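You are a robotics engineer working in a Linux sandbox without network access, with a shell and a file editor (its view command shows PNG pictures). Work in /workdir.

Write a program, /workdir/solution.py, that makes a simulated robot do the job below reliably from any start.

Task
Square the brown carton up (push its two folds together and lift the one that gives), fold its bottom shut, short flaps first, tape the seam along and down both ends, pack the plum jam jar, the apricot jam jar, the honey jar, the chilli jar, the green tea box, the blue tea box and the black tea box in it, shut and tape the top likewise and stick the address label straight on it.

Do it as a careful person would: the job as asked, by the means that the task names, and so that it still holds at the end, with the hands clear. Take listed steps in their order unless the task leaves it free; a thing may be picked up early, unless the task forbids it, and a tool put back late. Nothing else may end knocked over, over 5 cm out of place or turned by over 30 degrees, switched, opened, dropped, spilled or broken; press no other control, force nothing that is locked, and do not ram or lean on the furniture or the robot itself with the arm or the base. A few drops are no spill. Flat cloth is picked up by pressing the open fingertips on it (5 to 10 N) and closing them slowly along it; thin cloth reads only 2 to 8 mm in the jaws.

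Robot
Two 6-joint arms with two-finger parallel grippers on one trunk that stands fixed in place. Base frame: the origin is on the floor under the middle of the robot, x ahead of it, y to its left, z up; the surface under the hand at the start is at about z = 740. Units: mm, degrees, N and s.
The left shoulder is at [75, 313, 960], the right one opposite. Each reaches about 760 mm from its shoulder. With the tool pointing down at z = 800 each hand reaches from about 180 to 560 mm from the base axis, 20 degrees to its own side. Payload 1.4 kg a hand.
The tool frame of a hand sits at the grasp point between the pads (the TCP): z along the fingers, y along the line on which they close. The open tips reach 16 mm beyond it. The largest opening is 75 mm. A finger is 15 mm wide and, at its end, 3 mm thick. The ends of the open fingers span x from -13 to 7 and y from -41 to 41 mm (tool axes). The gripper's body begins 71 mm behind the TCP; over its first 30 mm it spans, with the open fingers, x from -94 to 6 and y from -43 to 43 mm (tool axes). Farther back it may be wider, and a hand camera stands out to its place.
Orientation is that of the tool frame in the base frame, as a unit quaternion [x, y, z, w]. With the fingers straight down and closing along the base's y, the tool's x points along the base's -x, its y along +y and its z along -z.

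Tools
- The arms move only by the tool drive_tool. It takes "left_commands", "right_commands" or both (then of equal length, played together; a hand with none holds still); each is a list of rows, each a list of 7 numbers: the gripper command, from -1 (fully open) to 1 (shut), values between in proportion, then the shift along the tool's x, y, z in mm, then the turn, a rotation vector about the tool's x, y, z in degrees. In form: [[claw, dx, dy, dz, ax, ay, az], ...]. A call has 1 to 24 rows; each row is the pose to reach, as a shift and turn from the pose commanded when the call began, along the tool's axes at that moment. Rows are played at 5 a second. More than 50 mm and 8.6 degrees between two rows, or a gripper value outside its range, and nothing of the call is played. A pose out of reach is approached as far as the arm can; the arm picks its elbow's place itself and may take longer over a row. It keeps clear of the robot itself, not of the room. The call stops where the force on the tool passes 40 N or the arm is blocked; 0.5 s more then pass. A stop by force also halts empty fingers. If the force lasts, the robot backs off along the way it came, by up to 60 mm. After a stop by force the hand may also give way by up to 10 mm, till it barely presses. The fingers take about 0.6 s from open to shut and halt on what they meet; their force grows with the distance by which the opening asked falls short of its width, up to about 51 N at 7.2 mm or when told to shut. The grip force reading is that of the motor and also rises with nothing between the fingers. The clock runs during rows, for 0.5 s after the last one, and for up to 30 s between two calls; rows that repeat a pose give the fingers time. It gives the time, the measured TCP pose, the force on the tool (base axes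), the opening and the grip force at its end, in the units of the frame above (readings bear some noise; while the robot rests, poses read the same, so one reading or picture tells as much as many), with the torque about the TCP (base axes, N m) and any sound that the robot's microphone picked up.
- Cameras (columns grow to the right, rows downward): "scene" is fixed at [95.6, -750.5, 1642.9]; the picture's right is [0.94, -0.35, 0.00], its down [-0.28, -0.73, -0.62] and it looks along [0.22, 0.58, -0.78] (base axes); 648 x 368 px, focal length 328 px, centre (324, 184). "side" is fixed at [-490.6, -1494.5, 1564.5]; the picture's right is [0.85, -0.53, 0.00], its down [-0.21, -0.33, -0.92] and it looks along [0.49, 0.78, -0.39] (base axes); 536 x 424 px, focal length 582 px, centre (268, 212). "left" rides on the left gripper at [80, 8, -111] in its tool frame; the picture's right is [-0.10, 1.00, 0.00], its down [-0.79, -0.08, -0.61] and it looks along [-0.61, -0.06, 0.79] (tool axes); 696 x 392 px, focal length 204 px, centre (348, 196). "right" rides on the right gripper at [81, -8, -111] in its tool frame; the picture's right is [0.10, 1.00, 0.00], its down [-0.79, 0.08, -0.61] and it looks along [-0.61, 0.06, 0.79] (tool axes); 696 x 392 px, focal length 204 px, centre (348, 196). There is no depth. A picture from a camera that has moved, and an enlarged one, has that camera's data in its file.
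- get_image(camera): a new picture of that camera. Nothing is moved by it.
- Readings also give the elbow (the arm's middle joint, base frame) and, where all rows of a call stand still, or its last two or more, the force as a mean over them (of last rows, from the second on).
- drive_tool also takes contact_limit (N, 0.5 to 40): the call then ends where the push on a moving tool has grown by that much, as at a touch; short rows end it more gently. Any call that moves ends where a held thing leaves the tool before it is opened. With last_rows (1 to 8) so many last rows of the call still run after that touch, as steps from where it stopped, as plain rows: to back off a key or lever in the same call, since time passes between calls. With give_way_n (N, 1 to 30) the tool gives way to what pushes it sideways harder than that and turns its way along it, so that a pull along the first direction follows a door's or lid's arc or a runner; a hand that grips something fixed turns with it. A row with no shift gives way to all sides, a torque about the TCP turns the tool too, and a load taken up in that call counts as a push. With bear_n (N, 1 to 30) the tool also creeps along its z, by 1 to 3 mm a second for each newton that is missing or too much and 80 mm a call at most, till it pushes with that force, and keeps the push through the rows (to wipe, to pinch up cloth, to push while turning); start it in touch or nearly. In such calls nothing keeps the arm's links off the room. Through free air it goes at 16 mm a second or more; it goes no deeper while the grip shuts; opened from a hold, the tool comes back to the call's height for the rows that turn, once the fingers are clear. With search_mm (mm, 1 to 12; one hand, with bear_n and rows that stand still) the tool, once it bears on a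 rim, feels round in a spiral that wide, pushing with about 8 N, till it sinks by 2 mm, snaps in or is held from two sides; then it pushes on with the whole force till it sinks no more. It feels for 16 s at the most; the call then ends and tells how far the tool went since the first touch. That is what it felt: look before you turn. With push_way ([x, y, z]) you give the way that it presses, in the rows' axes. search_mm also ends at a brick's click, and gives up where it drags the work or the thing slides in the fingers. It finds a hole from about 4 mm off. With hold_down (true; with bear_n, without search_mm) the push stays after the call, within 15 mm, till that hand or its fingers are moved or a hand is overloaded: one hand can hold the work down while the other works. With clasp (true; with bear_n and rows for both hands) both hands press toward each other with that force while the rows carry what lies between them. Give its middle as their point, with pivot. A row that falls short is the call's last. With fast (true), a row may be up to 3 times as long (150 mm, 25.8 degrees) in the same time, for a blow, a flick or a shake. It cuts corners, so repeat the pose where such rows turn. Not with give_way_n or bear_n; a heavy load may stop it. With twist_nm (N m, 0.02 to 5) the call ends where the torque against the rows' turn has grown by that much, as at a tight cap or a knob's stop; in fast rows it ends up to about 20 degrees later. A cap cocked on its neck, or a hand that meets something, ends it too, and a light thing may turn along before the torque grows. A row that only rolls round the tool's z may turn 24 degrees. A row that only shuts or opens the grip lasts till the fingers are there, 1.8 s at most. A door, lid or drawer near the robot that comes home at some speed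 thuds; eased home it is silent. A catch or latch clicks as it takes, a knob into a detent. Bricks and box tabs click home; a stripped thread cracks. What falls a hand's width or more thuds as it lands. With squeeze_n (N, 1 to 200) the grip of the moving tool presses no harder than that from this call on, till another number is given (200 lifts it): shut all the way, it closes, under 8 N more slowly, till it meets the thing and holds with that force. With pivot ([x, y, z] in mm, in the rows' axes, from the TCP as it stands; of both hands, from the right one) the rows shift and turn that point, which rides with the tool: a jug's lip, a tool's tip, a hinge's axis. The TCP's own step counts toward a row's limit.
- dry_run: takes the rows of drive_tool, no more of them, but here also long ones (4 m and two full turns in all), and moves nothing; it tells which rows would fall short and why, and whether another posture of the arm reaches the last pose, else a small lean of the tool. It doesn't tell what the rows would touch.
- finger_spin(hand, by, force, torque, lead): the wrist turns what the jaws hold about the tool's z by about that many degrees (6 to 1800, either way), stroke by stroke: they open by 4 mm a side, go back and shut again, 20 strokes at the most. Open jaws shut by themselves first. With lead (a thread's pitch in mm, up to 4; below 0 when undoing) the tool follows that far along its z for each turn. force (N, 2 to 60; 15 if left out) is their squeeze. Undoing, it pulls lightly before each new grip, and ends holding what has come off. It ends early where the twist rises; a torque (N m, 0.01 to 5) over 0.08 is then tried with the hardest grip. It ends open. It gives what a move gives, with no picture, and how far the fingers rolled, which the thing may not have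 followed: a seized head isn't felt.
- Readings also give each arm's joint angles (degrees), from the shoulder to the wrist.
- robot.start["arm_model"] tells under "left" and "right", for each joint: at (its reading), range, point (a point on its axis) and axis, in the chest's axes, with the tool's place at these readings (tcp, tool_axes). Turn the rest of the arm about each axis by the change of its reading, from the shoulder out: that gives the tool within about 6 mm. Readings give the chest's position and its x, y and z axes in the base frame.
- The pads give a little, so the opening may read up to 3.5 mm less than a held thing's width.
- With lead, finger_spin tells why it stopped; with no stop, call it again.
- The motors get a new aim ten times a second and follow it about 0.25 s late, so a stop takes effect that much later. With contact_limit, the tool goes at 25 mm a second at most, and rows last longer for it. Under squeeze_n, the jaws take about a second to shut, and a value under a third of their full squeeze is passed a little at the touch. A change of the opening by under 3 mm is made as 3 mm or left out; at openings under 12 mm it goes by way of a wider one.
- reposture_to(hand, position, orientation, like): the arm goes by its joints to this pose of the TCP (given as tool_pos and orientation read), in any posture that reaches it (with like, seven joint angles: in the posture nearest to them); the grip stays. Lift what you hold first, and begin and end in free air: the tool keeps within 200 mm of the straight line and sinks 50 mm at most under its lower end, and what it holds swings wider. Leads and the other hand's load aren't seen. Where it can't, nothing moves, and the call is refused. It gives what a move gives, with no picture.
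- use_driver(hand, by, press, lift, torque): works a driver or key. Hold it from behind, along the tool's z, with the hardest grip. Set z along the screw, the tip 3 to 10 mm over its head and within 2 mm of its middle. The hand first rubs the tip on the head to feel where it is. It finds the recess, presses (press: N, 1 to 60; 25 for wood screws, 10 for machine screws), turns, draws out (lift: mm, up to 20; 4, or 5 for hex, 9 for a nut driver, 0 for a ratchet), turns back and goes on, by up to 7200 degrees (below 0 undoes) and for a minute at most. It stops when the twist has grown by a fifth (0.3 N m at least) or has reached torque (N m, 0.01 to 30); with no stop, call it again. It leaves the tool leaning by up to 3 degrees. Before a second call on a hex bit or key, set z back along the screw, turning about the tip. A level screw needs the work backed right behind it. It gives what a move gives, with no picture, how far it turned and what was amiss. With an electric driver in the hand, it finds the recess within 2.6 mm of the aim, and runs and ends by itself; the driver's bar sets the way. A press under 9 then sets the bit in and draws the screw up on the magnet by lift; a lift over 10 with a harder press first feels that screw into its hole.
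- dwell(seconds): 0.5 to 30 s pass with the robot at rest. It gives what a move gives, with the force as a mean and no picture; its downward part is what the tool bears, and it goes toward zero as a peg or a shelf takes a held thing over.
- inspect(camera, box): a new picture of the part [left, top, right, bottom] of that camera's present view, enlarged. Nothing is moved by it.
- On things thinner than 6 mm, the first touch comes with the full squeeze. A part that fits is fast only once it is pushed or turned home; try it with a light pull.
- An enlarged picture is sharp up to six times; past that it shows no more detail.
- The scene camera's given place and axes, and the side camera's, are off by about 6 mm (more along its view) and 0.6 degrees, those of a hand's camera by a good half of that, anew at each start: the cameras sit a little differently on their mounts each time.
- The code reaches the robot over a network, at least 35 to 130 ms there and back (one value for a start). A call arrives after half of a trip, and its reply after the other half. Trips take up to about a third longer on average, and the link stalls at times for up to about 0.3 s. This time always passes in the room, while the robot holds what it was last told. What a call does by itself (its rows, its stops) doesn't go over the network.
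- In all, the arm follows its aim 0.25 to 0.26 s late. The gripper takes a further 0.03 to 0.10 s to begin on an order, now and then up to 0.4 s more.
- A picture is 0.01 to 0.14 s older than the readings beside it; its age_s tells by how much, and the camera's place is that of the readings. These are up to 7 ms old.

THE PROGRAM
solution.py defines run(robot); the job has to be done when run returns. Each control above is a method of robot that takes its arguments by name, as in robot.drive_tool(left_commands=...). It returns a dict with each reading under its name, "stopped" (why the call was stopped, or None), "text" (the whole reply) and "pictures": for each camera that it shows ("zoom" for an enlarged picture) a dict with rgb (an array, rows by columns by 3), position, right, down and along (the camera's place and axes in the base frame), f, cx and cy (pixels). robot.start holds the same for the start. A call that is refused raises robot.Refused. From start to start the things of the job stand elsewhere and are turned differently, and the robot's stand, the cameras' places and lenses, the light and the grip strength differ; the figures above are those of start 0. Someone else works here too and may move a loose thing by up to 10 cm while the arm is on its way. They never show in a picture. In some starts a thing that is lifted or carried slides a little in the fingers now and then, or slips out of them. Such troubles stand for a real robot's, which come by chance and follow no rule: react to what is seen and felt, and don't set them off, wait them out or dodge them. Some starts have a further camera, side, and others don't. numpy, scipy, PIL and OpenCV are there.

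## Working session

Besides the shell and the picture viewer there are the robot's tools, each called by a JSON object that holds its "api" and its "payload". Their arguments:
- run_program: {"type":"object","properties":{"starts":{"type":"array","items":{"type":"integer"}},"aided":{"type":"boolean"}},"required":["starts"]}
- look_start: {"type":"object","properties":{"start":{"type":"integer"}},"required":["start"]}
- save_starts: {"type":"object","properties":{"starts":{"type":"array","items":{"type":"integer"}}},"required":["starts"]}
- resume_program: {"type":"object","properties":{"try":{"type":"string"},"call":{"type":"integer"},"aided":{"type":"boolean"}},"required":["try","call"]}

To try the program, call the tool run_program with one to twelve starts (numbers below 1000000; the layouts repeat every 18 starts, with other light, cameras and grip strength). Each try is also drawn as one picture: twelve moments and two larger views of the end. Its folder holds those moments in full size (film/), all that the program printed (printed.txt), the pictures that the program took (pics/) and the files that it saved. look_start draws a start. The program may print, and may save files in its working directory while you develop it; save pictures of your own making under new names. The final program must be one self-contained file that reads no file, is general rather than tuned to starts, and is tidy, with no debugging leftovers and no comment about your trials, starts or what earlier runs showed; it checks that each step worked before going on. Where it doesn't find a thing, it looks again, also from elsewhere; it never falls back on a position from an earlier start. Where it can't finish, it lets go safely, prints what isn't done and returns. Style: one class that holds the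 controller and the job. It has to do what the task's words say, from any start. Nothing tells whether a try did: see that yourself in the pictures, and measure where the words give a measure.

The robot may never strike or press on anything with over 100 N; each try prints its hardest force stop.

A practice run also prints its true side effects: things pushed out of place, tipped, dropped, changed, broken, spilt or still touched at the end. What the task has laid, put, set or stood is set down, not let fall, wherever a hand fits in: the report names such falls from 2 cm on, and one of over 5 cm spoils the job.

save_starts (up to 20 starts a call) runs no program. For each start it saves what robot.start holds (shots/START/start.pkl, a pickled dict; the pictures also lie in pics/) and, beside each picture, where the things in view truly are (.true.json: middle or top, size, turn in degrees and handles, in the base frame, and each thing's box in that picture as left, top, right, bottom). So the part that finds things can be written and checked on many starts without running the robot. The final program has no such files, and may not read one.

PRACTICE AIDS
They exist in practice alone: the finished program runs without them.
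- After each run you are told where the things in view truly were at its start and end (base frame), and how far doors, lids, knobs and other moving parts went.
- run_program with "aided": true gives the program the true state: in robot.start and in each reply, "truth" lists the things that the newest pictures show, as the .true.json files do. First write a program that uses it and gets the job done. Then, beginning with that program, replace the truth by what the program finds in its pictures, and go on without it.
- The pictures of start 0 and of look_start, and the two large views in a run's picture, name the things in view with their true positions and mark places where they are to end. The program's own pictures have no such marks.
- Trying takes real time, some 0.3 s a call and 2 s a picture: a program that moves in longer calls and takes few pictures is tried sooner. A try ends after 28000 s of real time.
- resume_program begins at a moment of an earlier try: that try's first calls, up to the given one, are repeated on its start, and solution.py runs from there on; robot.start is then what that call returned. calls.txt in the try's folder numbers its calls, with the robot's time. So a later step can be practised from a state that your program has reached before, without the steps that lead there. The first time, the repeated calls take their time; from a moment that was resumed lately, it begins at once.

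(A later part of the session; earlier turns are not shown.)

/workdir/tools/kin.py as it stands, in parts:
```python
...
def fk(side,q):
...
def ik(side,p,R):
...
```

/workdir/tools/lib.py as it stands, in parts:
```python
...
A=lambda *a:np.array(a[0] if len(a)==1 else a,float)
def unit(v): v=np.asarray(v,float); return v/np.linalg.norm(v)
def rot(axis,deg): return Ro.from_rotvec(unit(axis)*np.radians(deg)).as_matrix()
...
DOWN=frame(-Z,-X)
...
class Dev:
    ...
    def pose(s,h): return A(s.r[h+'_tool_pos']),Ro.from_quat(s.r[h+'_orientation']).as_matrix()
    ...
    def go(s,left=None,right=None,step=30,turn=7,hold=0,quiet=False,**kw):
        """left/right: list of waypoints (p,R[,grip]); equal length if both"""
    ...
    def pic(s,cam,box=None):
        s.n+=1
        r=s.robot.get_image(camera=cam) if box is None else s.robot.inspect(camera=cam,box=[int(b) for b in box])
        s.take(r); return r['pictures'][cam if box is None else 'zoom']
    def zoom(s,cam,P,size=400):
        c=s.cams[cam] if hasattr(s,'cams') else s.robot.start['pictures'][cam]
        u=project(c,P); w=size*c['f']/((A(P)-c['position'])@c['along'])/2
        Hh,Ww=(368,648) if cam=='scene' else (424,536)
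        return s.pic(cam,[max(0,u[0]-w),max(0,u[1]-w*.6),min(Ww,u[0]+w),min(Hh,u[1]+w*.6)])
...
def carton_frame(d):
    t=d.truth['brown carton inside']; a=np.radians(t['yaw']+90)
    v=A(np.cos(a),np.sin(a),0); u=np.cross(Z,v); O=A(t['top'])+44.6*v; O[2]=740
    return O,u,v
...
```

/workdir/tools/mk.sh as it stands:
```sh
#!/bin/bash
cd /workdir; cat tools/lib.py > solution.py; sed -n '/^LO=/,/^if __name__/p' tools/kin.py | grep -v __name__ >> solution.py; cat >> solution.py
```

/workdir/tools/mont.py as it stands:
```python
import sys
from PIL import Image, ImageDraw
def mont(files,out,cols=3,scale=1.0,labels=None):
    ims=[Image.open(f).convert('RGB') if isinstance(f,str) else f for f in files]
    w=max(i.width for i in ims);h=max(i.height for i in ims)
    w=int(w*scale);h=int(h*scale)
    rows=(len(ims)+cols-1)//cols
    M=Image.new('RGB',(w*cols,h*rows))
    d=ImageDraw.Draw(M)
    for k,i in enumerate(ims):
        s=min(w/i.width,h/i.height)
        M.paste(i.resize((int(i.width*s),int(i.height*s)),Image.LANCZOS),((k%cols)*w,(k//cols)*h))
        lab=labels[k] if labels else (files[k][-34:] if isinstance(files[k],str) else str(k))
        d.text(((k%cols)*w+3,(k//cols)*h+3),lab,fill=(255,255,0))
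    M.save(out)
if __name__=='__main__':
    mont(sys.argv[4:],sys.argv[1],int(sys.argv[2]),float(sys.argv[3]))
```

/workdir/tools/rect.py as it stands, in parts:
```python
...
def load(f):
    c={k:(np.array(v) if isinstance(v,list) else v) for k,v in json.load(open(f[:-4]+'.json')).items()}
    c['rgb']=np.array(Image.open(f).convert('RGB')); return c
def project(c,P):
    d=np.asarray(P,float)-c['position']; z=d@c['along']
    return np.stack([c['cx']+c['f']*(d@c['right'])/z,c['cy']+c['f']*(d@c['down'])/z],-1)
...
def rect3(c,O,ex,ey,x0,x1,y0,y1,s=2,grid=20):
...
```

```bash
cd /workdir; cat > tools/last.sh <<'E'
#!/bin/bash
# usage: last.sh [cols scale glob]
cd /workdir; R=$(ls -dt runs/*/ | head -1); echo $R; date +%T; grep -v '^ *$' $R/printed.txt | cut -c1-${W:-260} | tail -${N:-70}
F=$(ls $R/pics/*${3}*.png 2>/dev/null| grep -v /000_ | tail -${K:-16}); [ -n "$F" ] && python3 tools/mont.py view/a.png ${1:-4} ${2:-0.7} $F
E
chmod +x tools/last.sh; tools/last.sh
```

```text
runs/006_start9/
08:21:51
[1] go t=3 l p=[371.4 199.5 849.7] err=[-1.1  5.7  4.7] rot=[ 1.5 -0.2 -0.4] F=[-0.3  0.7  1.5] w=0.0 g=43.3 q=[  7.  22. 110.  42.  72.  16.] 
[1] go t=3 r p=[ 412.7 -248.1  847.9] err=[-4.2 -1.8  2.4] rot=[-1.2  0.2 -1.3] F=[-1.8 -0.1 -0.5] w=0.0 g=43.3 q=[ 3. 35. 91. 56. 76. -5.] 
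[4] settled t=5 l p=[375.3 192.8 783.7] err=[6.1 3.2 2.8] rot=[ 0.8 -1.   0.1] F=[0.6 0.4 0.4] w=0.0 g=44.3 q=[  7.  32. 115.  27.  70.  17.] 
[4] settled t=5 r p=[ 417.3 -245.1  782.5] err=[3.7 0.  3.5] rot=[-0.2 -0.9  0.7] F=[0.8 0.  0.6] w=0.0 g=43.3 q=[ 3. 42. 94. 45. 75. -7.] 
[7] go t=8 l p=[374.1 192.9 753.3] err=[0. 0. 0.] rot=[0. 0. 0.] F=[0.7 0.7 2.4] w=0.0 g=43.6 q=[  7.  36. 116.  22.  70.  17.] stopped in row 12 (left hand): the force on the tool changed by as much as was asked; the commanded pose now lies on the row's line,
[8] go t=10 r p=[ 422.6 -244.9  776. ] err=[0. 0. 0.] rot=[0. 0. 0.] F=[-0.3  0.6  1. ] w=0.0 g=43.1 q=[ 3. 43. 94. 43. 75. -7.] stopped in row 7 (right hand): the force on the tool changed by as much as was asked; the commanded pose now lies on the row's line
[10] go t=12 l p=[374.2 191.3 753.5] err=[-1.8 10.3  0.2] rot=[0.8 0.2 0.2] F=[-1.3  3.6  4. ] w=0.0 g=43.1 q=[  8.  36. 116.  22.  71.  18.] 
[10] go t=12 r p=[ 422.7 -235.8  775.9] err=[ 2.  -2.8 -0.1] rot=[ 0.  -0.2  0.3] F=[ 0.8 -0.6  0.4] w=0.0 g=43.4 q=[ 4. 43. 94. 42. 75. -6.] 
    {'back bottom': 0.0, 'front bottom': 0.0, 'right bottom': -0.0, 'left bottom': 0.0, 'back wall': 178.0, 'left wall': 2.0, 'left top': 0.0, 'right wall': 2.0} {'centre': [394.0, 58.0, 742.0], 'yaw': -81.0, 'tilt': 0}
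[12] go t=13 r p=[ 417.8 -227.9  790. ] err=[ -1.6  -3.3 -10.7] rot=[-0.1  0.7  0.2] F=[ 2.1  0.6 -1.3] w=0.0 g=43.4 q=[ 5. 41. 94. 45. 75. -5.] 
    {'back bottom': 0.0, 'front bottom': 0.0, 'right bottom': -0.0, 'left bottom': 0.0, 'back wall': 178.0, 'left wall': 2.0, 'left top': 0.0, 'right wall': 2.0} {'centre': [394.0, 58.0, 742.0], 'yaw': -81.0, 'tilt': 0}
[13]  t=13 l p=[374.2 191.2 753.5] err=[-1.8 10.2  0.2] rot=[0.9 0.4 0.3] F=[-1.5  3.6  3.5] w=0.0 g=43.6 q=[  8.  36. 116.  22.  72.  18.] 
[14] go t=14 r p=[ 413.3 -220.6  815.4] err=[ -4.9  -3.6 -13. ] rot=[-0.1  1.2  0.2] F=[ 0.1 -0.4 -0.4] w=0.0 g=43.5 q=[ 6. 38. 93. 49. 75. -4.] 
    {'back bottom': 0.0, 'front bottom': 0.0, 'right bottom': -0.0, 'left bottom': 0.0, 'back wall': 178.0, 'left wall': 2.0, 'left top': 0.0, 'right wall': 2.0} {'centre': [394.0, 58.0, 742.0], 'yaw': -81.0, 'tilt': 0}
[15]  t=14 l p=[372.9 186.  753.6] err=[-3.1  5.   0.3] rot=[ 0.8  0.4 -0.3] F=[-0.2 -0.2  0.5] w=0.0 g=43.0 q=[  9.  36. 116.  22.  71.  18.] 
[16] go t=16 r p=[ 410.8 -200.2  852.5] err=[ -4.2  -3.4 -14.1] rot=[-0.1  1.6  0.2] F=[ 0.4 -0.5 -1.1] w=0.0 g=42.4 q=[ 9. 35. 89. 56. 75. -0.] 
    {'back bottom': 0.0, 'front bottom': 0.0, 'right bottom': -0.0, 'left bottom': 0.0, 'back wall': 178.0, 'left wall': 2.0, 'left top': 0.0, 'right wall': 2.0} {'centre': [394.0, 58.0, 742.0], 'yaw': -81.0, 'tilt': 0}
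[17]  t=16 l p=[373.  185.9 753.6] err=[-3.   4.9  0.3] rot=[ 0.8  0.4 -0.3] F=[-1.4  0.7  0.4] w=0.0 g=43.0 q=[  9.  36. 116.  22.  71.  18.] 
[18] go t=18 r p=[ 407.  -169.9  884.2] err=[ -3.3  -2.8 -14.2] rot=[-0.1  1.6  0.3] F=[-0.4 -1.  -0.4] w=0.0 g=43.6 q=[13. 33. 85. 61. 75.  4.] 
    {'back bottom': 0.0, 'front bottom': 0.0, 'right bottom': -0.0, 'left bottom': 0.0, 'back wall': 178.0, 'left wall': 2.0, 'left top': 0.0, 'right wall': 2.0} {'centre': [394.0, 58.0, 742.0], 'yaw': -81.0, 'tilt': 0}
[19]  t=18 l p=[373.1 185.8 753.6] err=[-2.9  4.8  0.3] rot=[ 0.8  0.4 -0.3] F=[-1.7  0.6  0.4] w=0.0 g=43.7 q=[  9.  36. 116.  22.  71.  18.] 
[20] go t=20 r p=[ 401.  -118.8  914.5] err=[ -1.3  -2.2 -12.5] rot=[0.  1.3 0.5] F=[-0.4 -0.5 -1.2] w=0.0 g=43.7 q=[20. 33. 78. 66. 75. 11.] 
    {'back bottom': 0.0, 'front bottom': 0.0, 'right bottom': -0.0, 'left bottom': 0.0, 'back wall': 178.0, 'left wall': 2.0, 'left top': 0.0, 'right wall': 2.0, 'front top': 0.0} {'centre': [394.0, 58.0, 742.0], 'yaw': -81.0, 'tilt': 0}
[21]  t=20 l p=[373.2 185.8 753.6] err=[-2.8  4.8  0.3] rot=[ 0.8  0.4 -0.3] F=[0.2 1.3 0.2] w=0.0 g=43.6 q=[  9.  36. 116.  22.  71.  18.] 
[22] go t=21 r p=[392.5 -60.5 940.7] err=[-0.7 -1.3  3.7] rot=[ 0.9 -0.8  0.5] F=[-2.6 -1.2 -0.6] w=0.0 g=43.5 q=[28. 33. 71. 68. 76. 19.] 
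    {'back bottom': 0.0, 'front bottom': 0.0, 'right bottom': -0.0, 'left bottom': 0.0, 'back wall': 178.0, 'left wall': 2.0, 'left top': 0.0, 'right wall': 2.0, 'front top': 0.0} {'centre': [394.0, 58.0, 742.0], 'yaw': -81.0, 'tilt': 0}
[23]  t=21 l p=[373.3 185.7 753.6] err=[-2.7  4.7  0.3] rot=[ 0.8  0.4 -0.3] F=[-1.   0.7  1.1] w=0.0 g=43.5 q=[  9.  36. 116.  22.  71.  18.] 
[24] go t=23 r p=[386.9 -32.1 938.2] err=[-1.7 -2.   3.7] rot=[ 0.9 -0.5  0.5] F=[-3.8 -2.2 -1. ] w=0.0 g=43.6 q=[32. 36. 68. 68. 76. 22.] 
    {'back bottom': 0.0, 'front bottom': 0.0, 'right bottom': -0.0, 'left bottom': 0.0, 'back wall': 178.0, 'left wall': 2.0, 'left top': 0.0, 'right wall': 2.0, 'front top': 0.0} {'centre': [394.0, 58.0, 742.0], 'yaw': -81.0, 'tilt': 0}
[25]  t=23 l p=[373.4 185.6 753.6] err=[-2.6  4.6  0.3] rot=[ 0.8  0.4 -0.3] F=[-0.5 -1.   0.6] w=0.0 g=43.8 q=[  9.  36. 116.  22.  71.  18.] 
[26] go t=26 r p=[ 409.6 -146.4  925.8] err=[ 2.3  2.2 -8.7] rot=[-0.9  0.6 -0.5] F=[ 3.7  1.3 -0.4] w=0.0 g=43.1 q=[17. 32. 77. 69. 76.  8.] 
    {'back bottom': 0.0, 'front bottom': 0.0, 'right bottom': -0.0, 'left bottom': 0.0, 'back wall': 178.0, 'left wall': 2.0, 'left top': 0.0, 'right wall': 2.0, 'front top': 0.0} {'centre': [394.0, 58.0, 742.0], 'yaw': -81.0, 'tilt': 0}
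    {'back bottom': 0.0, 'front bottom': 0.0, 'right bottom': -0.0, 'left bottom': 0.0, 'back wall': 178.0, 'left wall': 2.0, 'left top': 0.0, 'right wall': 2.0, 'front top': 0.0} {'centre': [394.0, 58.0, 742.0], 'yaw': -81.0, 'tilt': 0}
```

View /workdir/view/a.png

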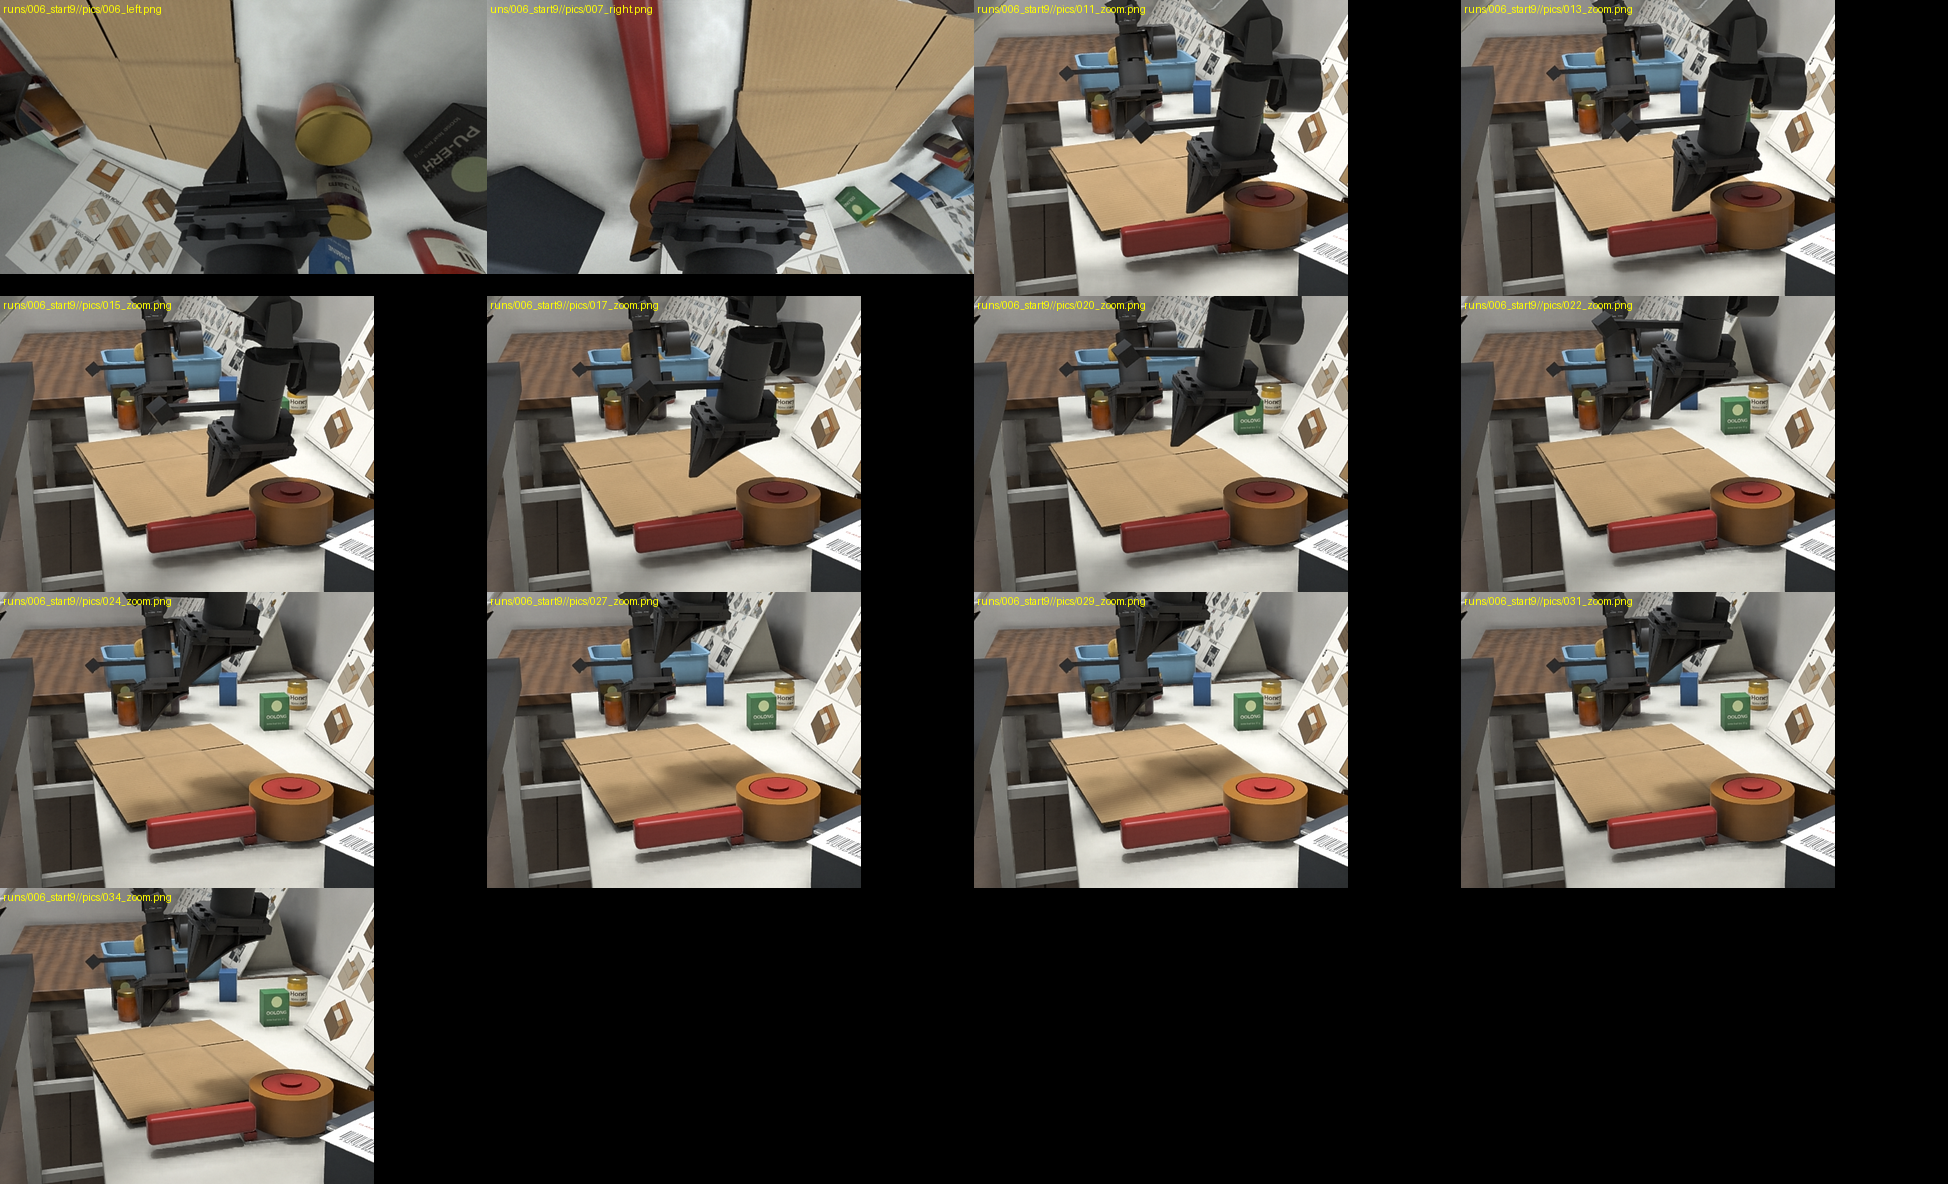

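```bash
cd /workdir
tools/mk.sh <<'E'
def run(robot):
    d=Dev(robot); O,u,v=carton_frame(d); C=O-85*u
    rng=np.random.default_rng(1); out=[]
    park={'left':(A(250,520,1000),DOWN),'right':(A(250,-520,1000),DOWN)}
    d.go(**park,quiet=True)
    for h,s in(('left',1),('right',-1)):
        k=0
        while k<20:
            R=rot(X,rng.uniform(-35,35))@rot(Y,rng.uniform(-30,20))@rot(Z,rng.uniform(-130,130))@DOWN
            cam=C+A(rng.uniform(-250,100),rng.uniform(-150,150)+s*100,rng.uniform(260,430))
            p=cam-R@A(80,0,-111)
            q,m=ik(h,p,R)
            if m<6 or p[2]<900 or p[0]<230 or p[0]>C[0]+60 or abs(q[5])>100: continue
            ray=R.T@unit(C-cam)
            if ray@unit(A(-.25,0,1))<.95: continue
            q0,_=ik(h,*d.cmd[h]); wp=[fk(h,q0+(q-q0)*t)[:2] for t in np.linspace(0,1,7)[1:]]
            if min(w[0][2] for w in wp)<890: continue
            d.go(**{h:wp},step=45,turn=8.4,quiet=True); k+=1
            if d.r['stopped']: print(d.r['stopped'])
            c=d.pic(h)
            out.append(dict(h=h,qc=q,q0=q0,q=np.delete(d.r[h+'_joint angles'],2),pose=d.pose(h),cam=c,F=d.r[h+'_wrist_force']))
        q,_=ik(h,*park[h]);q0,_=ik(h,*d.cmd[h])
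        d.go(**{h:[fk(h,q0+(q-q0)*t)[:2] for t in np.linspace(0,1,7)[1:]]},step=45,turn=8.4,quiet=True)
    pickle.dump((out,O,u,v,d.zoom('scene',C,620),d.pic('scene')),open('cal.pkl','wb'))
    print(' '*2500)
E
```

```text
(no output)
```

{"api": "run_program", "payload": {"starts": [13,15,11], "aided": true}}

```text
start 13: the program ran to its end; ended at 131 s after 85 calls; force stops 0; side effects: none; picture: runs/007_start13/film.png
truly, at the start (base frame, mm): brown carton middle [463.0, 120.0, 742.0], turned -90.0 degrees; plum jam jar middle [370.0, 307.0, 771.0], turned 166.0 degrees; brown carton inside top [418.0, 120.0, 828.0], turned -90.0 degrees; apricot jam jar middle [459.0, 485.0, 771.0], turned -27.0 degrees; honey jar middle [683.0, 284.0, 771.0], turned -160.0 degrees; chilli jar middle [640.0, 175.0, 771.0], turned 151.0 degrees; green tea box middle [649.0, 94.0, 774.0], turned 85.0 degrees; blue tea box middle [625.0, 387.0, 774.0], turned -177.0 degrees; black tea box middle [533.0, 327.0, 774.0], turned 30.0 degrees; address label middle [513.0, -405.0, 815.0], turned -90.0 degrees; brown carton back bottom flap middle [369.0, -50.0, 752.0], turned to 0.0 degrees (shut 90.0, open 0.0); brown carton right bottom flap middle [373.0, -85.0, 745.0], turned to -0.0 degrees (shut 90.0, open 0.0); brown carton front bottom flap middle [369.0, 120.0, 742.0], turned to 0.0 degrees (shut 90.0, open 0.0); brown carton back wall middle [463.0, -50.0, 752.0], turned to 178.0 degrees (shut 90.0, open 0.0); brown carton left bottom flap middle [373.0, 155.0, 749.0], turned to 0.0 degrees (shut 90.0, open 0.0); brown carton right wall middle [463.0, -85.0, 745.0], turned to 2.0 degrees (shut 90.0, open 0.0)
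truly, at the end (base frame, mm): plum jam jar middle [370.0, 307.0, 771.0], turned 166.0 degrees; brown carton inside top [418.0, 120.0, 828.0], turned -90.0 degrees; apricot jam jar middle [459.0, 485.0, 771.0], turned -27.0 degrees; honey jar middle [683.0, 284.0, 771.0], turned -160.0 degrees; chilli jar middle [640.0, 175.0, 771.0], turned 151.0 degrees; green tea box middle [649.0, 94.0, 774.0], turned 85.0 degrees; blue tea box middle [625.0, 387.0, 774.0], turned -177.0 degrees; black tea box middle [533.0, 327.0, 774.0], turned 30.0 degrees; address label middle [513.0, -405.0, 815.0], turned -90.0 degrees; yellow t-shirt middle [468.0, 743.0, 777.0], its own corners (two of the hem, then the upper outer ends) [[473.0, 664.0, 746.0], [465.0, 736.0, 746.0], [567.0, 792.0, 746.0], [391.0, 688.0, 746.0]], the middle of its top edge [491.0, 827.0, 750.0], 21% lying open; label feeder middle [539.0, -405.0, 777.0], turned -90.0 degrees; washing basket middle [478.0, 740.0, 780.0], turned 0.0 degrees; red tape gun middle [477.0, -261.0, 769.0], turned 0.0 degrees
truly, parts that move: brown carton back bottom flap turns from 90 (shut) to 0 (open) degrees: 0 at the start, 0 to 0 on the way, 0 at the end; brown carton right bottom flap turns from 90 (shut) to 0 (open) degrees: -0 at the start, -0 to -0 on the way, -0 at the end; brown carton front bottom flap turns from 90 (shut) to 0 (open) degrees: 0 at the start, 0 to 0 on the way, 0 at the end; brown carton back wall turns from 90 (shut) to 0 (open) degrees: 178 at the start, 178 to 178 on the way, 178 at the end; brown carton left bottom flap turns from 90 (shut) to 0 (open) degrees: 0 at the start, 0 to 0 on the way, 0 at the end; brown carton right wall turns from 90 (shut) to 0 (open) degrees: 2 at the start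, 2 to 2 on the way, 2 at the end; brown carton left wall turns from 90 (shut) to 0 (open) degrees: 2 at the start, 2 to 2 on the way, 2 at the end; brown carton left top flap turns from 90 (shut) to 0 (open) degrees: 0 at the start, 0 to 0 on the way, 0 at the end

start 15: the program ran to its end; ended at 125 s after 85 calls; force stops 0; side effects: none; picture: runs/007_start15/film.png
truly, at the start (base frame, mm): brown carton middle [463.0, 70.0, 742.0], turned -90.0 degrees; plum jam jar middle [343.0, 237.0, 771.0], turned -158.0 degrees; brown carton inside top [418.0, 70.0, 828.0], turned -90.0 degrees; apricot jam jar middle [340.0, 377.0, 771.0], turned 73.0 degrees; honey jar middle [478.0, 342.0, 771.0], turned -95.0 degrees; chilli jar middle [429.0, 412.0, 771.0], turned 163.0 degrees; green tea box middle [541.0, 331.0, 774.0], turned 80.0 degrees; blue tea box middle [631.0, 294.0, 774.0], turned 121.0 degrees; black tea box middle [644.0, 83.0, 774.0], turned -38.0 degrees; address label middle [513.0, -455.0, 815.0], turned -90.0 degrees; brown carton back bottom flap middle [369.0, -100.0, 752.0], turned to 0.0 degrees (shut 90.0, open 0.0); brown carton front bottom flap middle [369.0, 70.0, 742.0], turned to 0.0 degrees (shut 90.0, open 0.0); brown carton right bottom flap middle [373.0, -135.0, 745.0], turned to -0.0 degrees (shut 90.0, open 0.0); brown carton left bottom flap middle [373.0, 105.0, 749.0], turned to 0.0 degrees (shut 90.0, open 0.0); brown carton back wall middle [463.0, -100.0, 752.0], turned to 178.0 degrees (shut 90.0, open 0.0); brown carton right wall middle [463.0, -135.0, 745.0], turned to 2.0 degrees (shut 90.0, open 0.0)
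truly, at the end (base frame, mm): plum jam jar middle [343.0, 237.0, 771.0], turned -158.0 degrees; brown carton inside top [418.0, 70.0, 828.0], turned -90.0 degrees; apricot jam jar middle [340.0, 377.0, 771.0], turned 73.0 degrees; honey jar middle [478.0, 342.0, 771.0], turned -95.0 degrees; chilli jar middle [429.0, 412.0, 771.0], turned 163.0 degrees; green tea box middle [541.0, 331.0, 774.0], turned 80.0 degrees; blue tea box middle [631.0, 294.0, 774.0], turned 121.0 degrees; black tea box middle [644.0, 83.0, 774.0], turned -38.0 degrees; address label middle [513.0, -455.0, 815.0], turned -90.0 degrees; yellow t-shirt middle [469.0, 693.0, 777.0], its own corners (two of the hem, then the upper outer ends) [[473.0, 614.0, 746.0], [465.0, 686.0, 746.0], [567.0, 742.0, 746.0], [392.0, 638.0, 746.0]], the middle of its top edge [492.0, 777.0, 750.0], 21% lying open; washing basket middle [478.0, 690.0, 780.0], turned 0.0 degrees; label feeder middle [539.0, -455.0, 777.0], turned -90.0 degrees; red tape gun middle [477.0, -312.0, 769.0], turned 0.0 degrees
truly, parts that move: brown carton back bottom flap turns from 90 (shut) to 0 (open) degrees: 0 at the start, 0 to 0 on the way, 0 at the end; brown carton front bottom flap turns from 90 (shut) to 0 (open) degrees: 0 at the start, 0 to 0 on the way, 0 at the end; brown carton right bottom flap turns from 90 (shut) to 0 (open) degrees: -0 at the start, -0 to -0 on the way, -0 at the end; brown carton left bottom flap turns from 90 (shut) to 0 (open) degrees: 0 at the start, 0 to 0 on the way, 0 at the end; brown carton back wall turns from 90 (shut) to 0 (open) degrees: 178 at the start, 178 to 178 on the way, 178 at the end; brown carton right wall turns from 90 (shut) to 0 (open) degrees: 2 at the start,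 2 to 2 on the way, 2 at the end; brown carton left wall turns from 90 (shut) to 0 (open) degrees: 2 at the start, 2 to 2 on the way, 2 at the end; brown carton left top flap turns from 90 (shut) to 0 (open) degrees: 0 at the start, 0 to 0 on the way, 0 at the end

start 11: the program ran to its end; ended at 130 s after 85 calls; force stops 0; side effects: none; picture: runs/007_start11/film.png
truly, at the start (base frame, mm): brown carton middle [363.0, 70.0, 742.0], turned -90.0 degrees; plum jam jar middle [265.0, 231.0, 771.0], turned 84.0 degrees; brown carton inside top [318.0, 70.0, 828.0], turned -90.0 degrees; apricot jam jar middle [247.0, 410.0, 771.0], turned -60.0 degrees; honey jar middle [244.0, 335.0, 771.0], turned 79.0 degrees; chilli jar middle [457.0, 430.0, 771.0], turned -53.0 degrees; green tea box middle [403.0, 331.0, 774.0], turned 124.0 degrees; blue tea box middle [482.0, 348.0, 774.0], turned 44.0 degrees; black tea box middle [575.0, 246.0, 774.0], turned 152.0 degrees; address label middle [413.0, -455.0, 815.0], turned -90.0 degrees; brown carton front bottom flap middle [269.0, 70.0, 742.0], turned to 0.0 degrees (shut 90.0, open 0.0); brown carton left bottom flap middle [273.0, 105.0, 749.0], turned to 0.0 degrees (shut 90.0, open 0.0); brown carton back bottom flap middle [269.0, -100.0, 752.0], turned to 0.0 degrees (shut 90.0, open 0.0); brown carton left wall middle [363.0, 105.0, 749.0], turned to 2.0 degrees (shut 90.0, open 0.0); brown carton back wall middle [363.0, -100.0, 752.0], turned to 178.0 degrees (shut 90.0, open 0.0); brown carton front top flap middle [457.0, 70.0, 742.0], turned to 0.0 degrees (shut 90.0, open 0.0)
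truly, at the end (base frame, mm): brown carton middle [363.0, 70.0, 742.0], turned -90.0 degrees; plum jam jar middle [265.0, 231.0, 771.0], turned 84.0 degrees; brown carton inside top [318.0, 70.0, 828.0], turned -90.0 degrees; apricot jam jar middle [247.0, 410.0, 771.0], turned -60.0 degrees; honey jar middle [244.0, 335.0, 771.0], turned 79.0 degrees; chilli jar middle [457.0, 430.0, 771.0], turned -53.0 degrees; green tea box middle [403.0, 331.0, 774.0], turned 124.0 degrees; blue tea box middle [482.0, 348.0, 774.0], turned 44.0 degrees; black tea box middle [575.0, 246.0, 774.0], turned 152.0 degrees; address label middle [413.0, -455.0, 815.0], turned -90.0 degrees; label feeder middle [439.0, -455.0, 777.0], turned -90.0 degrees; yellow t-shirt middle [369.0, 693.0, 777.0], its own corners (two of the hem, then the upper outer ends) [[373.0, 614.0, 746.0], [365.0, 686.0, 746.0], [467.0, 742.0, 746.0], [292.0, 638.0, 746.0]], the middle of its top edge [392.0, 777.0, 750.0], 21% lying open; washing basket middle [378.0, 690.0, 780.0], turned 0.0 degrees; red tape gun middle [377.0, -312.0, 769.0], turned 0.0 degrees
truly, parts that move: brown carton front bottom flap turns from 90 (shut) to 0 (open) degrees: 0 at the start, 0 to 0 on the way, 0 at the end; brown carton left bottom flap turns from 90 (shut) to 0 (open) degrees: 0 at the start, 0 to 0 on the way, 0 at the end; brown carton back bottom flap turns from 90 (shut) to 0 (open) degrees: 0 at the start, 0 to 0 on the way, 0 at the end; brown carton left wall turns from 90 (shut) to 0 (open) degrees: 2 at the start, 2 to 2 on the way, 2 at the end; brown carton back wall turns from 90 (shut) to 0 (open) degrees: 178 at the start, 178 to 178 on the way, 178 at the end; brown carton front top flap turns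 from 90 (shut) to 0 (open) degrees: 0 at the start, 0 to 0 on the way, 0 at the end; brown carton left top flap turns from 90 (shut) to 0 (open) degrees: 0 at the start, 0 to 0 on the way, 0 at the end; brown carton back top flap turns from 90 (shut) to 0 (open) degrees: 0 at the start, 0 to 0 on the way, 0 at the end
```

```bash
cd /workdir; tools/last.sh 5 0.55; python3 - <<'E'
import pickle,glob,numpy as np
np.set_printoptions(precision=2,suppress=True,linewidth=200)
for f in sorted(glob.glob('runs/007*/cal.pkl')):
    out=pickle.load(open(f,'rb'))[0]
    for h in('left','right'):
        e=np.array([o['q']-o['qc'] for o in out if o['h']==h]);s=np.array([o['qc']-o['q0'] for o in out if o['h']==h])
        print(f,h)
        for sg in(1,-1):
            print('  ',sg,np.array([np.mean(e[s[:,j]*sg>5,j]) for j in range(6)]),np.array([np.std(e[s[:,j]*sg>5,j]) for j in range(6)]))
E
```

```text
runs/007_start13/
08:28:24
runs/007_start11/cal.pkl left
   1 [-0.36 -1.03 -0.89 -0.73 -1.33 -1.75] [0.15 0.2  0.19 0.2  0.54 0.65]
   -1 [0.19 1.04 1.02 1.2  1.27 1.59] [0.11 0.34 0.21 0.4  0.47 0.49]
runs/007_start11/cal.pkl right
   1 [-0.31 -0.94 -0.94 -1.24 -1.03 -1.81] [0.11 0.17 0.24 0.48 0.38 0.24]
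   -1 [0.32 0.97 1.07 0.94 1.16 1.45] [0.15 0.31 0.18 0.41 0.44 0.47]
runs/007_start13/cal.pkl left
   1 [-0.21 -1.05 -0.78 -1.12 -1.21 -1.74] [0.12 0.27 0.16 0.49 0.35 0.57]
   -1 [0.12 0.91 1.05 1.13 1.26 1.51] [0.15 0.21 0.22 0.49 0.44 0.35]
runs/007_start13/cal.pkl right
   1 [-0.2  -1.32 -0.65 -1.55 -0.88 -1.33] [0.13 0.29 0.49 0.61 0.24 0.49]
   -1 [0.31 1.03 1.31 1.11 1.45 1.56] [0.14 0.34 0.4  0.39 0.2  0.48]
runs/007_start15/cal.pkl left
   1 [-0.25 -1.22 -0.83 -1.03 -1.27 -1.41] [0.17 0.26 0.33 0.43 0.37 0.59]
   -1 [0.36 1.06 1.36 0.9  1.34 1.58] [0.21 0.28 0.35 0.59 0.39 0.37]
runs/007_start15/cal.pkl right
   1 [-0.17 -1.   -0.85 -1.39 -1.   -1.43] [0.23 0.3  0.5  0.41 0.36 0.43]
   -1 [0.27 0.59 1.21 1.15 1.82 1.64] [0.14 0.38 0.4  0.38 0.58 0.62]
```

```bash
cd /workdir
python3 - <<'E'
import sys,pickle; sys.path.insert(0,'tools')
from rect import *; from mont import mont
ims=[]
for s in(13,15):
    out,O,u,v,c,_=pickle.load(open(f'runs/007_start{s}/cal.pkl','rb'))
    ims.append(rect3(c,O+[0,0,13],-u,v,-140,310,-160,160,2.1,50))
mont(ims,'view/a.png',2)
E
```

```text
(no output)
```

View /workdir/view/a.png

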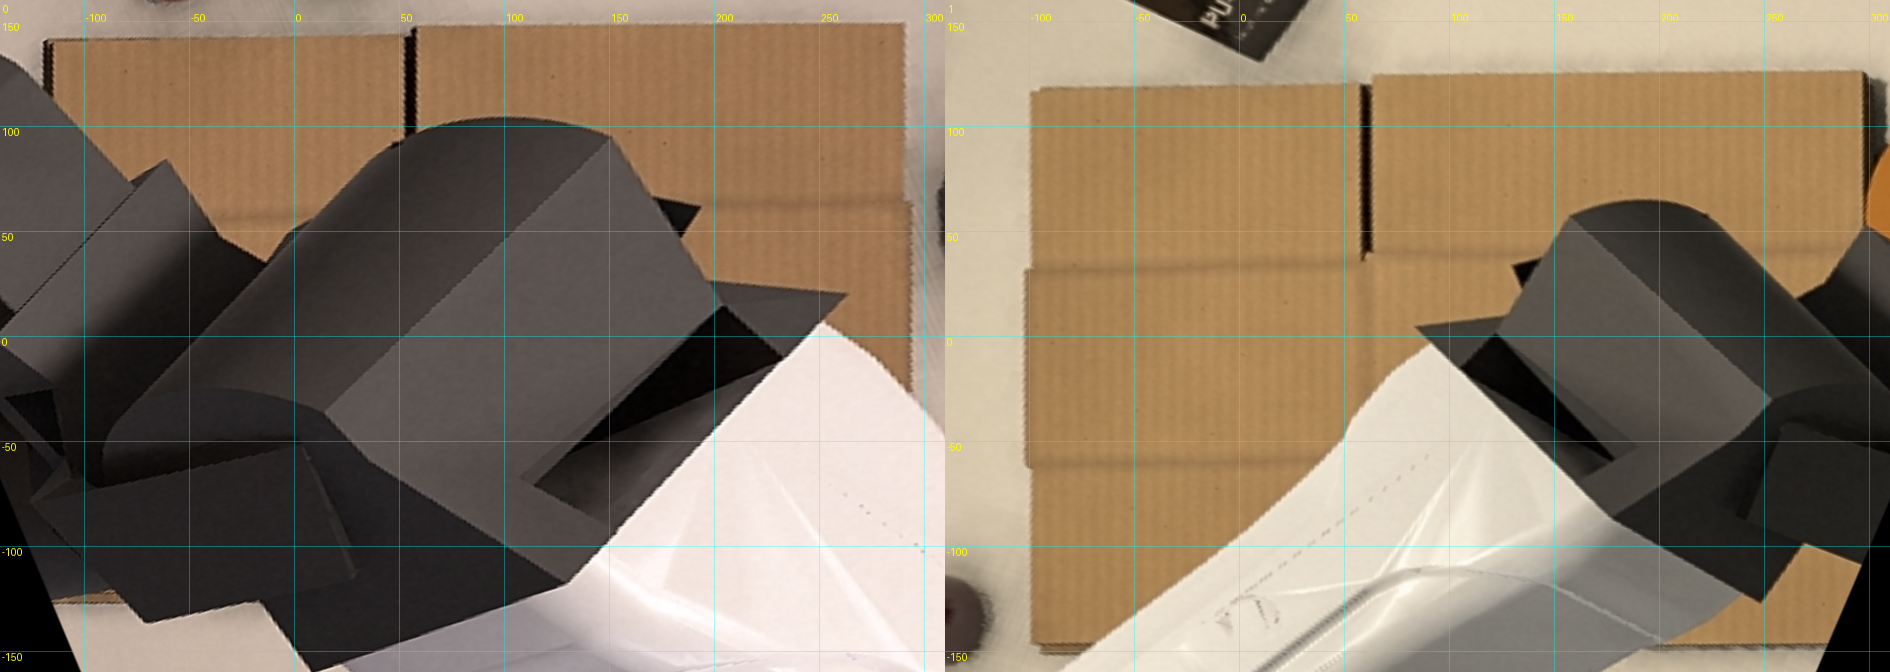

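```bash
cd /workdir; cat > tools/fit0.py <<'E'
import sys,pickle,glob; sys.path.insert(0,'tools')
import numpy as np,cv2
from scipy.spatial.transform import Rotation as Ro
from scipy.optimize import least_squares
from scipy.ndimage import map_coordinates
from rect import project
from kin import fk
from PIL import Image
np.set_printoptions(precision=2,suppress=True,linewidth=200)
CUBE=np.array([[i,j,k] for i in(0,1) for j in(0,1) for k in(0,1)],float)
def box(lo,hi): return np.array(lo)+CUBE*(np.array(hi,float)-lo)
def flat(g=(137,132,3,5)):
    S=[]
    def panel(u0,z0,u1,z1,hw,fl,ins):
        for a,b,v0,v1 in((0,0,-hw,hw),(ins,ins,-fl,fl)):
            B=box((u0+a,v0,-1.75),(u1-b,v1,1.75)); B[:,2]+=z0+(B[:,0]-u0)/(u1-u0)*(z1-z0); S.append(B)
    panel(-120,1.75,120,1.75,50.5,g[0],g[2]); panel(-290,7.7,-120,1.75,47,g[1],g[3])
    panel(-50,11.7,120,5.8,47,g[1],g[3]); panel(-290,11.7,-50,11.7,50.5,g[0],g[2])
    return np.array(S)
def outline(c,S,step=4):
    U=project(c,S); hulls=[];out=[]
    for k,u in enumerate(U):
        i=cv2.convexHull(u.astype(np.float32),returnPoints=False)[:,0]; j=np.roll(i,-1)
        d=u[j]-u[i]; L=np.linalg.norm(d,axis=1); n=np.c_[d[:,1],-d[:,0]]/(L[:,None]+1e-9)
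        hulls.append((n,(n*u[i]).sum(1)))
        for a,b,l,m in zip(i,j,L,n):
            N=int(min(l,1500)/step)
            if l>6: out+= [(k,a,b,t,*m) for t in (np.arange(N)+.5)/N]
    o=np.array(out); k,a,b=o[:,:3].T.astype(int); t=o[:,3:4]; n=o[:,4:]
    P=S[k,a]*(1-t)+S[k,b]*t; u=project(c,P); ok=np.ones(len(u),bool)
    for hn,hd in hulls: ok&=((u+.3*n)@hn.T-hd).max(1)>0
    return k[ok],a[ok],b[ok],t[ok],n[ok],u[ok]
def search(F,u,n,r,bad,thr):
    s=np.arange(-r-3,r+3.01,.5); Q=u[:,None]+s[None,:,None]*n[:,None]-.5
    f=map_coordinates(F,[Q[...,1],Q[...,0]],order=1,cval=np.nan); b=map_coordinates(bad,[Q[...,1],Q[...,0]],order=0,cval=1)
    g=np.nan_to_num(f[:,:-4]-f[:,4:]); g[(b[:,:-4]+b[:,4:])>0]=0; sm=s[2:-2]
    i=np.clip((g*np.exp(-.5*(sm/r)**2)).argmax(1),1,g.shape[1]-2); I=np.arange(len(g))
    g0,g1,g2=g[I,i-1],g[I,i],g[I,i+1]
    d=sm[i]+.5*np.clip(.5*(g0-g2)/np.minimum(g0-2*g1+g2,-1e-6),-1,1)
    return d,(g1>thr)&(b[:,len(s)//2]==0)
def moved(c,x):
    R=Ro.from_rotvec(x[3:],degrees=True).as_matrix(); d=dict(c); d['position']=c['position']+x[:3]
    for k in('right','down','along'): d[k]=R@c[k]
    return d
def fitcam(c,S):
    im=c['rgb'].astype(np.float32); F=cv2.GaussianBlur(im[...,0]-im[...,2],(0,0),.7)
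    bad=np.zeros(F.shape,np.float32); cv2.fillPoly(bad,[np.array([[170,392],[170,270],[270,150],[315,150],[315,260],[385,260],[385,150],[425,150],[520,270],[520,392]])],1)
    x=np.zeros(6)
    for r in(25,20,14,9,6,4,3,2):
        k,a,b,t,n,u=outline(moved(c,x),S); d,ok=search(F,u,n,r,bad,12 )
        P=(S[k,a]*(1-t)+S[k,b]*t)[ok]; tg=(u+d[:,None]*n)[ok]; n=n[ok]
        f=lambda x:np.r_[((project(moved(c,x),P)-tg)*n).sum(1),x/[10,10,10,3,3,3]*(r/3)]
        o=least_squares(f,x,loss='cauchy',f_scale=r/5); x=o.x
    cov=np.linalg.inv(o.jac.T@o.jac)
    return x,np.sqrt(np.mean(np.minimum(o.fun[:-6]**2,1))),ok.sum(),np.sqrt(np.diag(cov)),(P,tg,n,u[ok],k[ok],a[ok],b[ok],t[ok])
if __name__=='__main__':
    from mont import mont
    for s in(11,13,15):
        out,O,u,v,_,_=pickle.load(open(f'runs/007_start{s}/cal.pkl','rb')); O[0]=np.round(O[0])
        S=O+flat()@np.array([u,v,[0,0,1]]); ims=[];res=[]
        for o in out:
            x,e,n,sd,dat=fitcam(o['cam'],S); res.append((x,e,n,sd,dat))
            im=o['cam']['rgb'].copy()
            for p in dat[3]: cv2.circle(im,(int(p[0]),int(p[1])),1,(0,255,0))
            ims.append(Image.fromarray(im))
        print(s,np.array([r[1] for r in res]))
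        pickle.dump(res,open(f'view/fit{s}.pkl','wb'))
    mont(ims[::3][:12],'view/a.png',4,.7)
E
python3 tools/fit0.py
```

```text
11 [0.28 0.25 0.28 0.51 0.48 0.32 0.46 0.2  0.17 0.26 0.38 0.27 0.3  0.4  0.33 0.29 0.32 0.34 0.24 0.15 0.62 0.34 0.41 0.28 0.34 0.27 0.31 0.25 0.35 0.32 0.23 0.39 0.43 0.27 0.44 0.44 0.3  0.41 0.39
 0.37]
13 [0.37 0.62 0.65 0.24 0.55 0.59 0.6  0.22 0.4  0.47 0.38 0.35 0.55 0.36 0.48 0.36 0.44 0.3  0.35 0.32 0.47 0.28 0.29 0.25 0.24 0.31 0.33 0.29 0.25 0.5  0.41 0.29 0.35 0.39 0.3  0.33 0.29 0.26 0.33
 0.56]
15 [0.39 0.32 0.28 0.52 0.54 0.48 0.22 0.34 0.23 0.51 0.46 0.38 0.39 0.28 0.21 0.29 0.41 0.33 0.39 0.24 0.34 0.33 0.33 0.33 0.24 0.25 0.33 0.31 0.28 0.46 0.41 0.28 0.38 0.37 0.24 0.33 0.33 0.25 0.38
 0.57]
```

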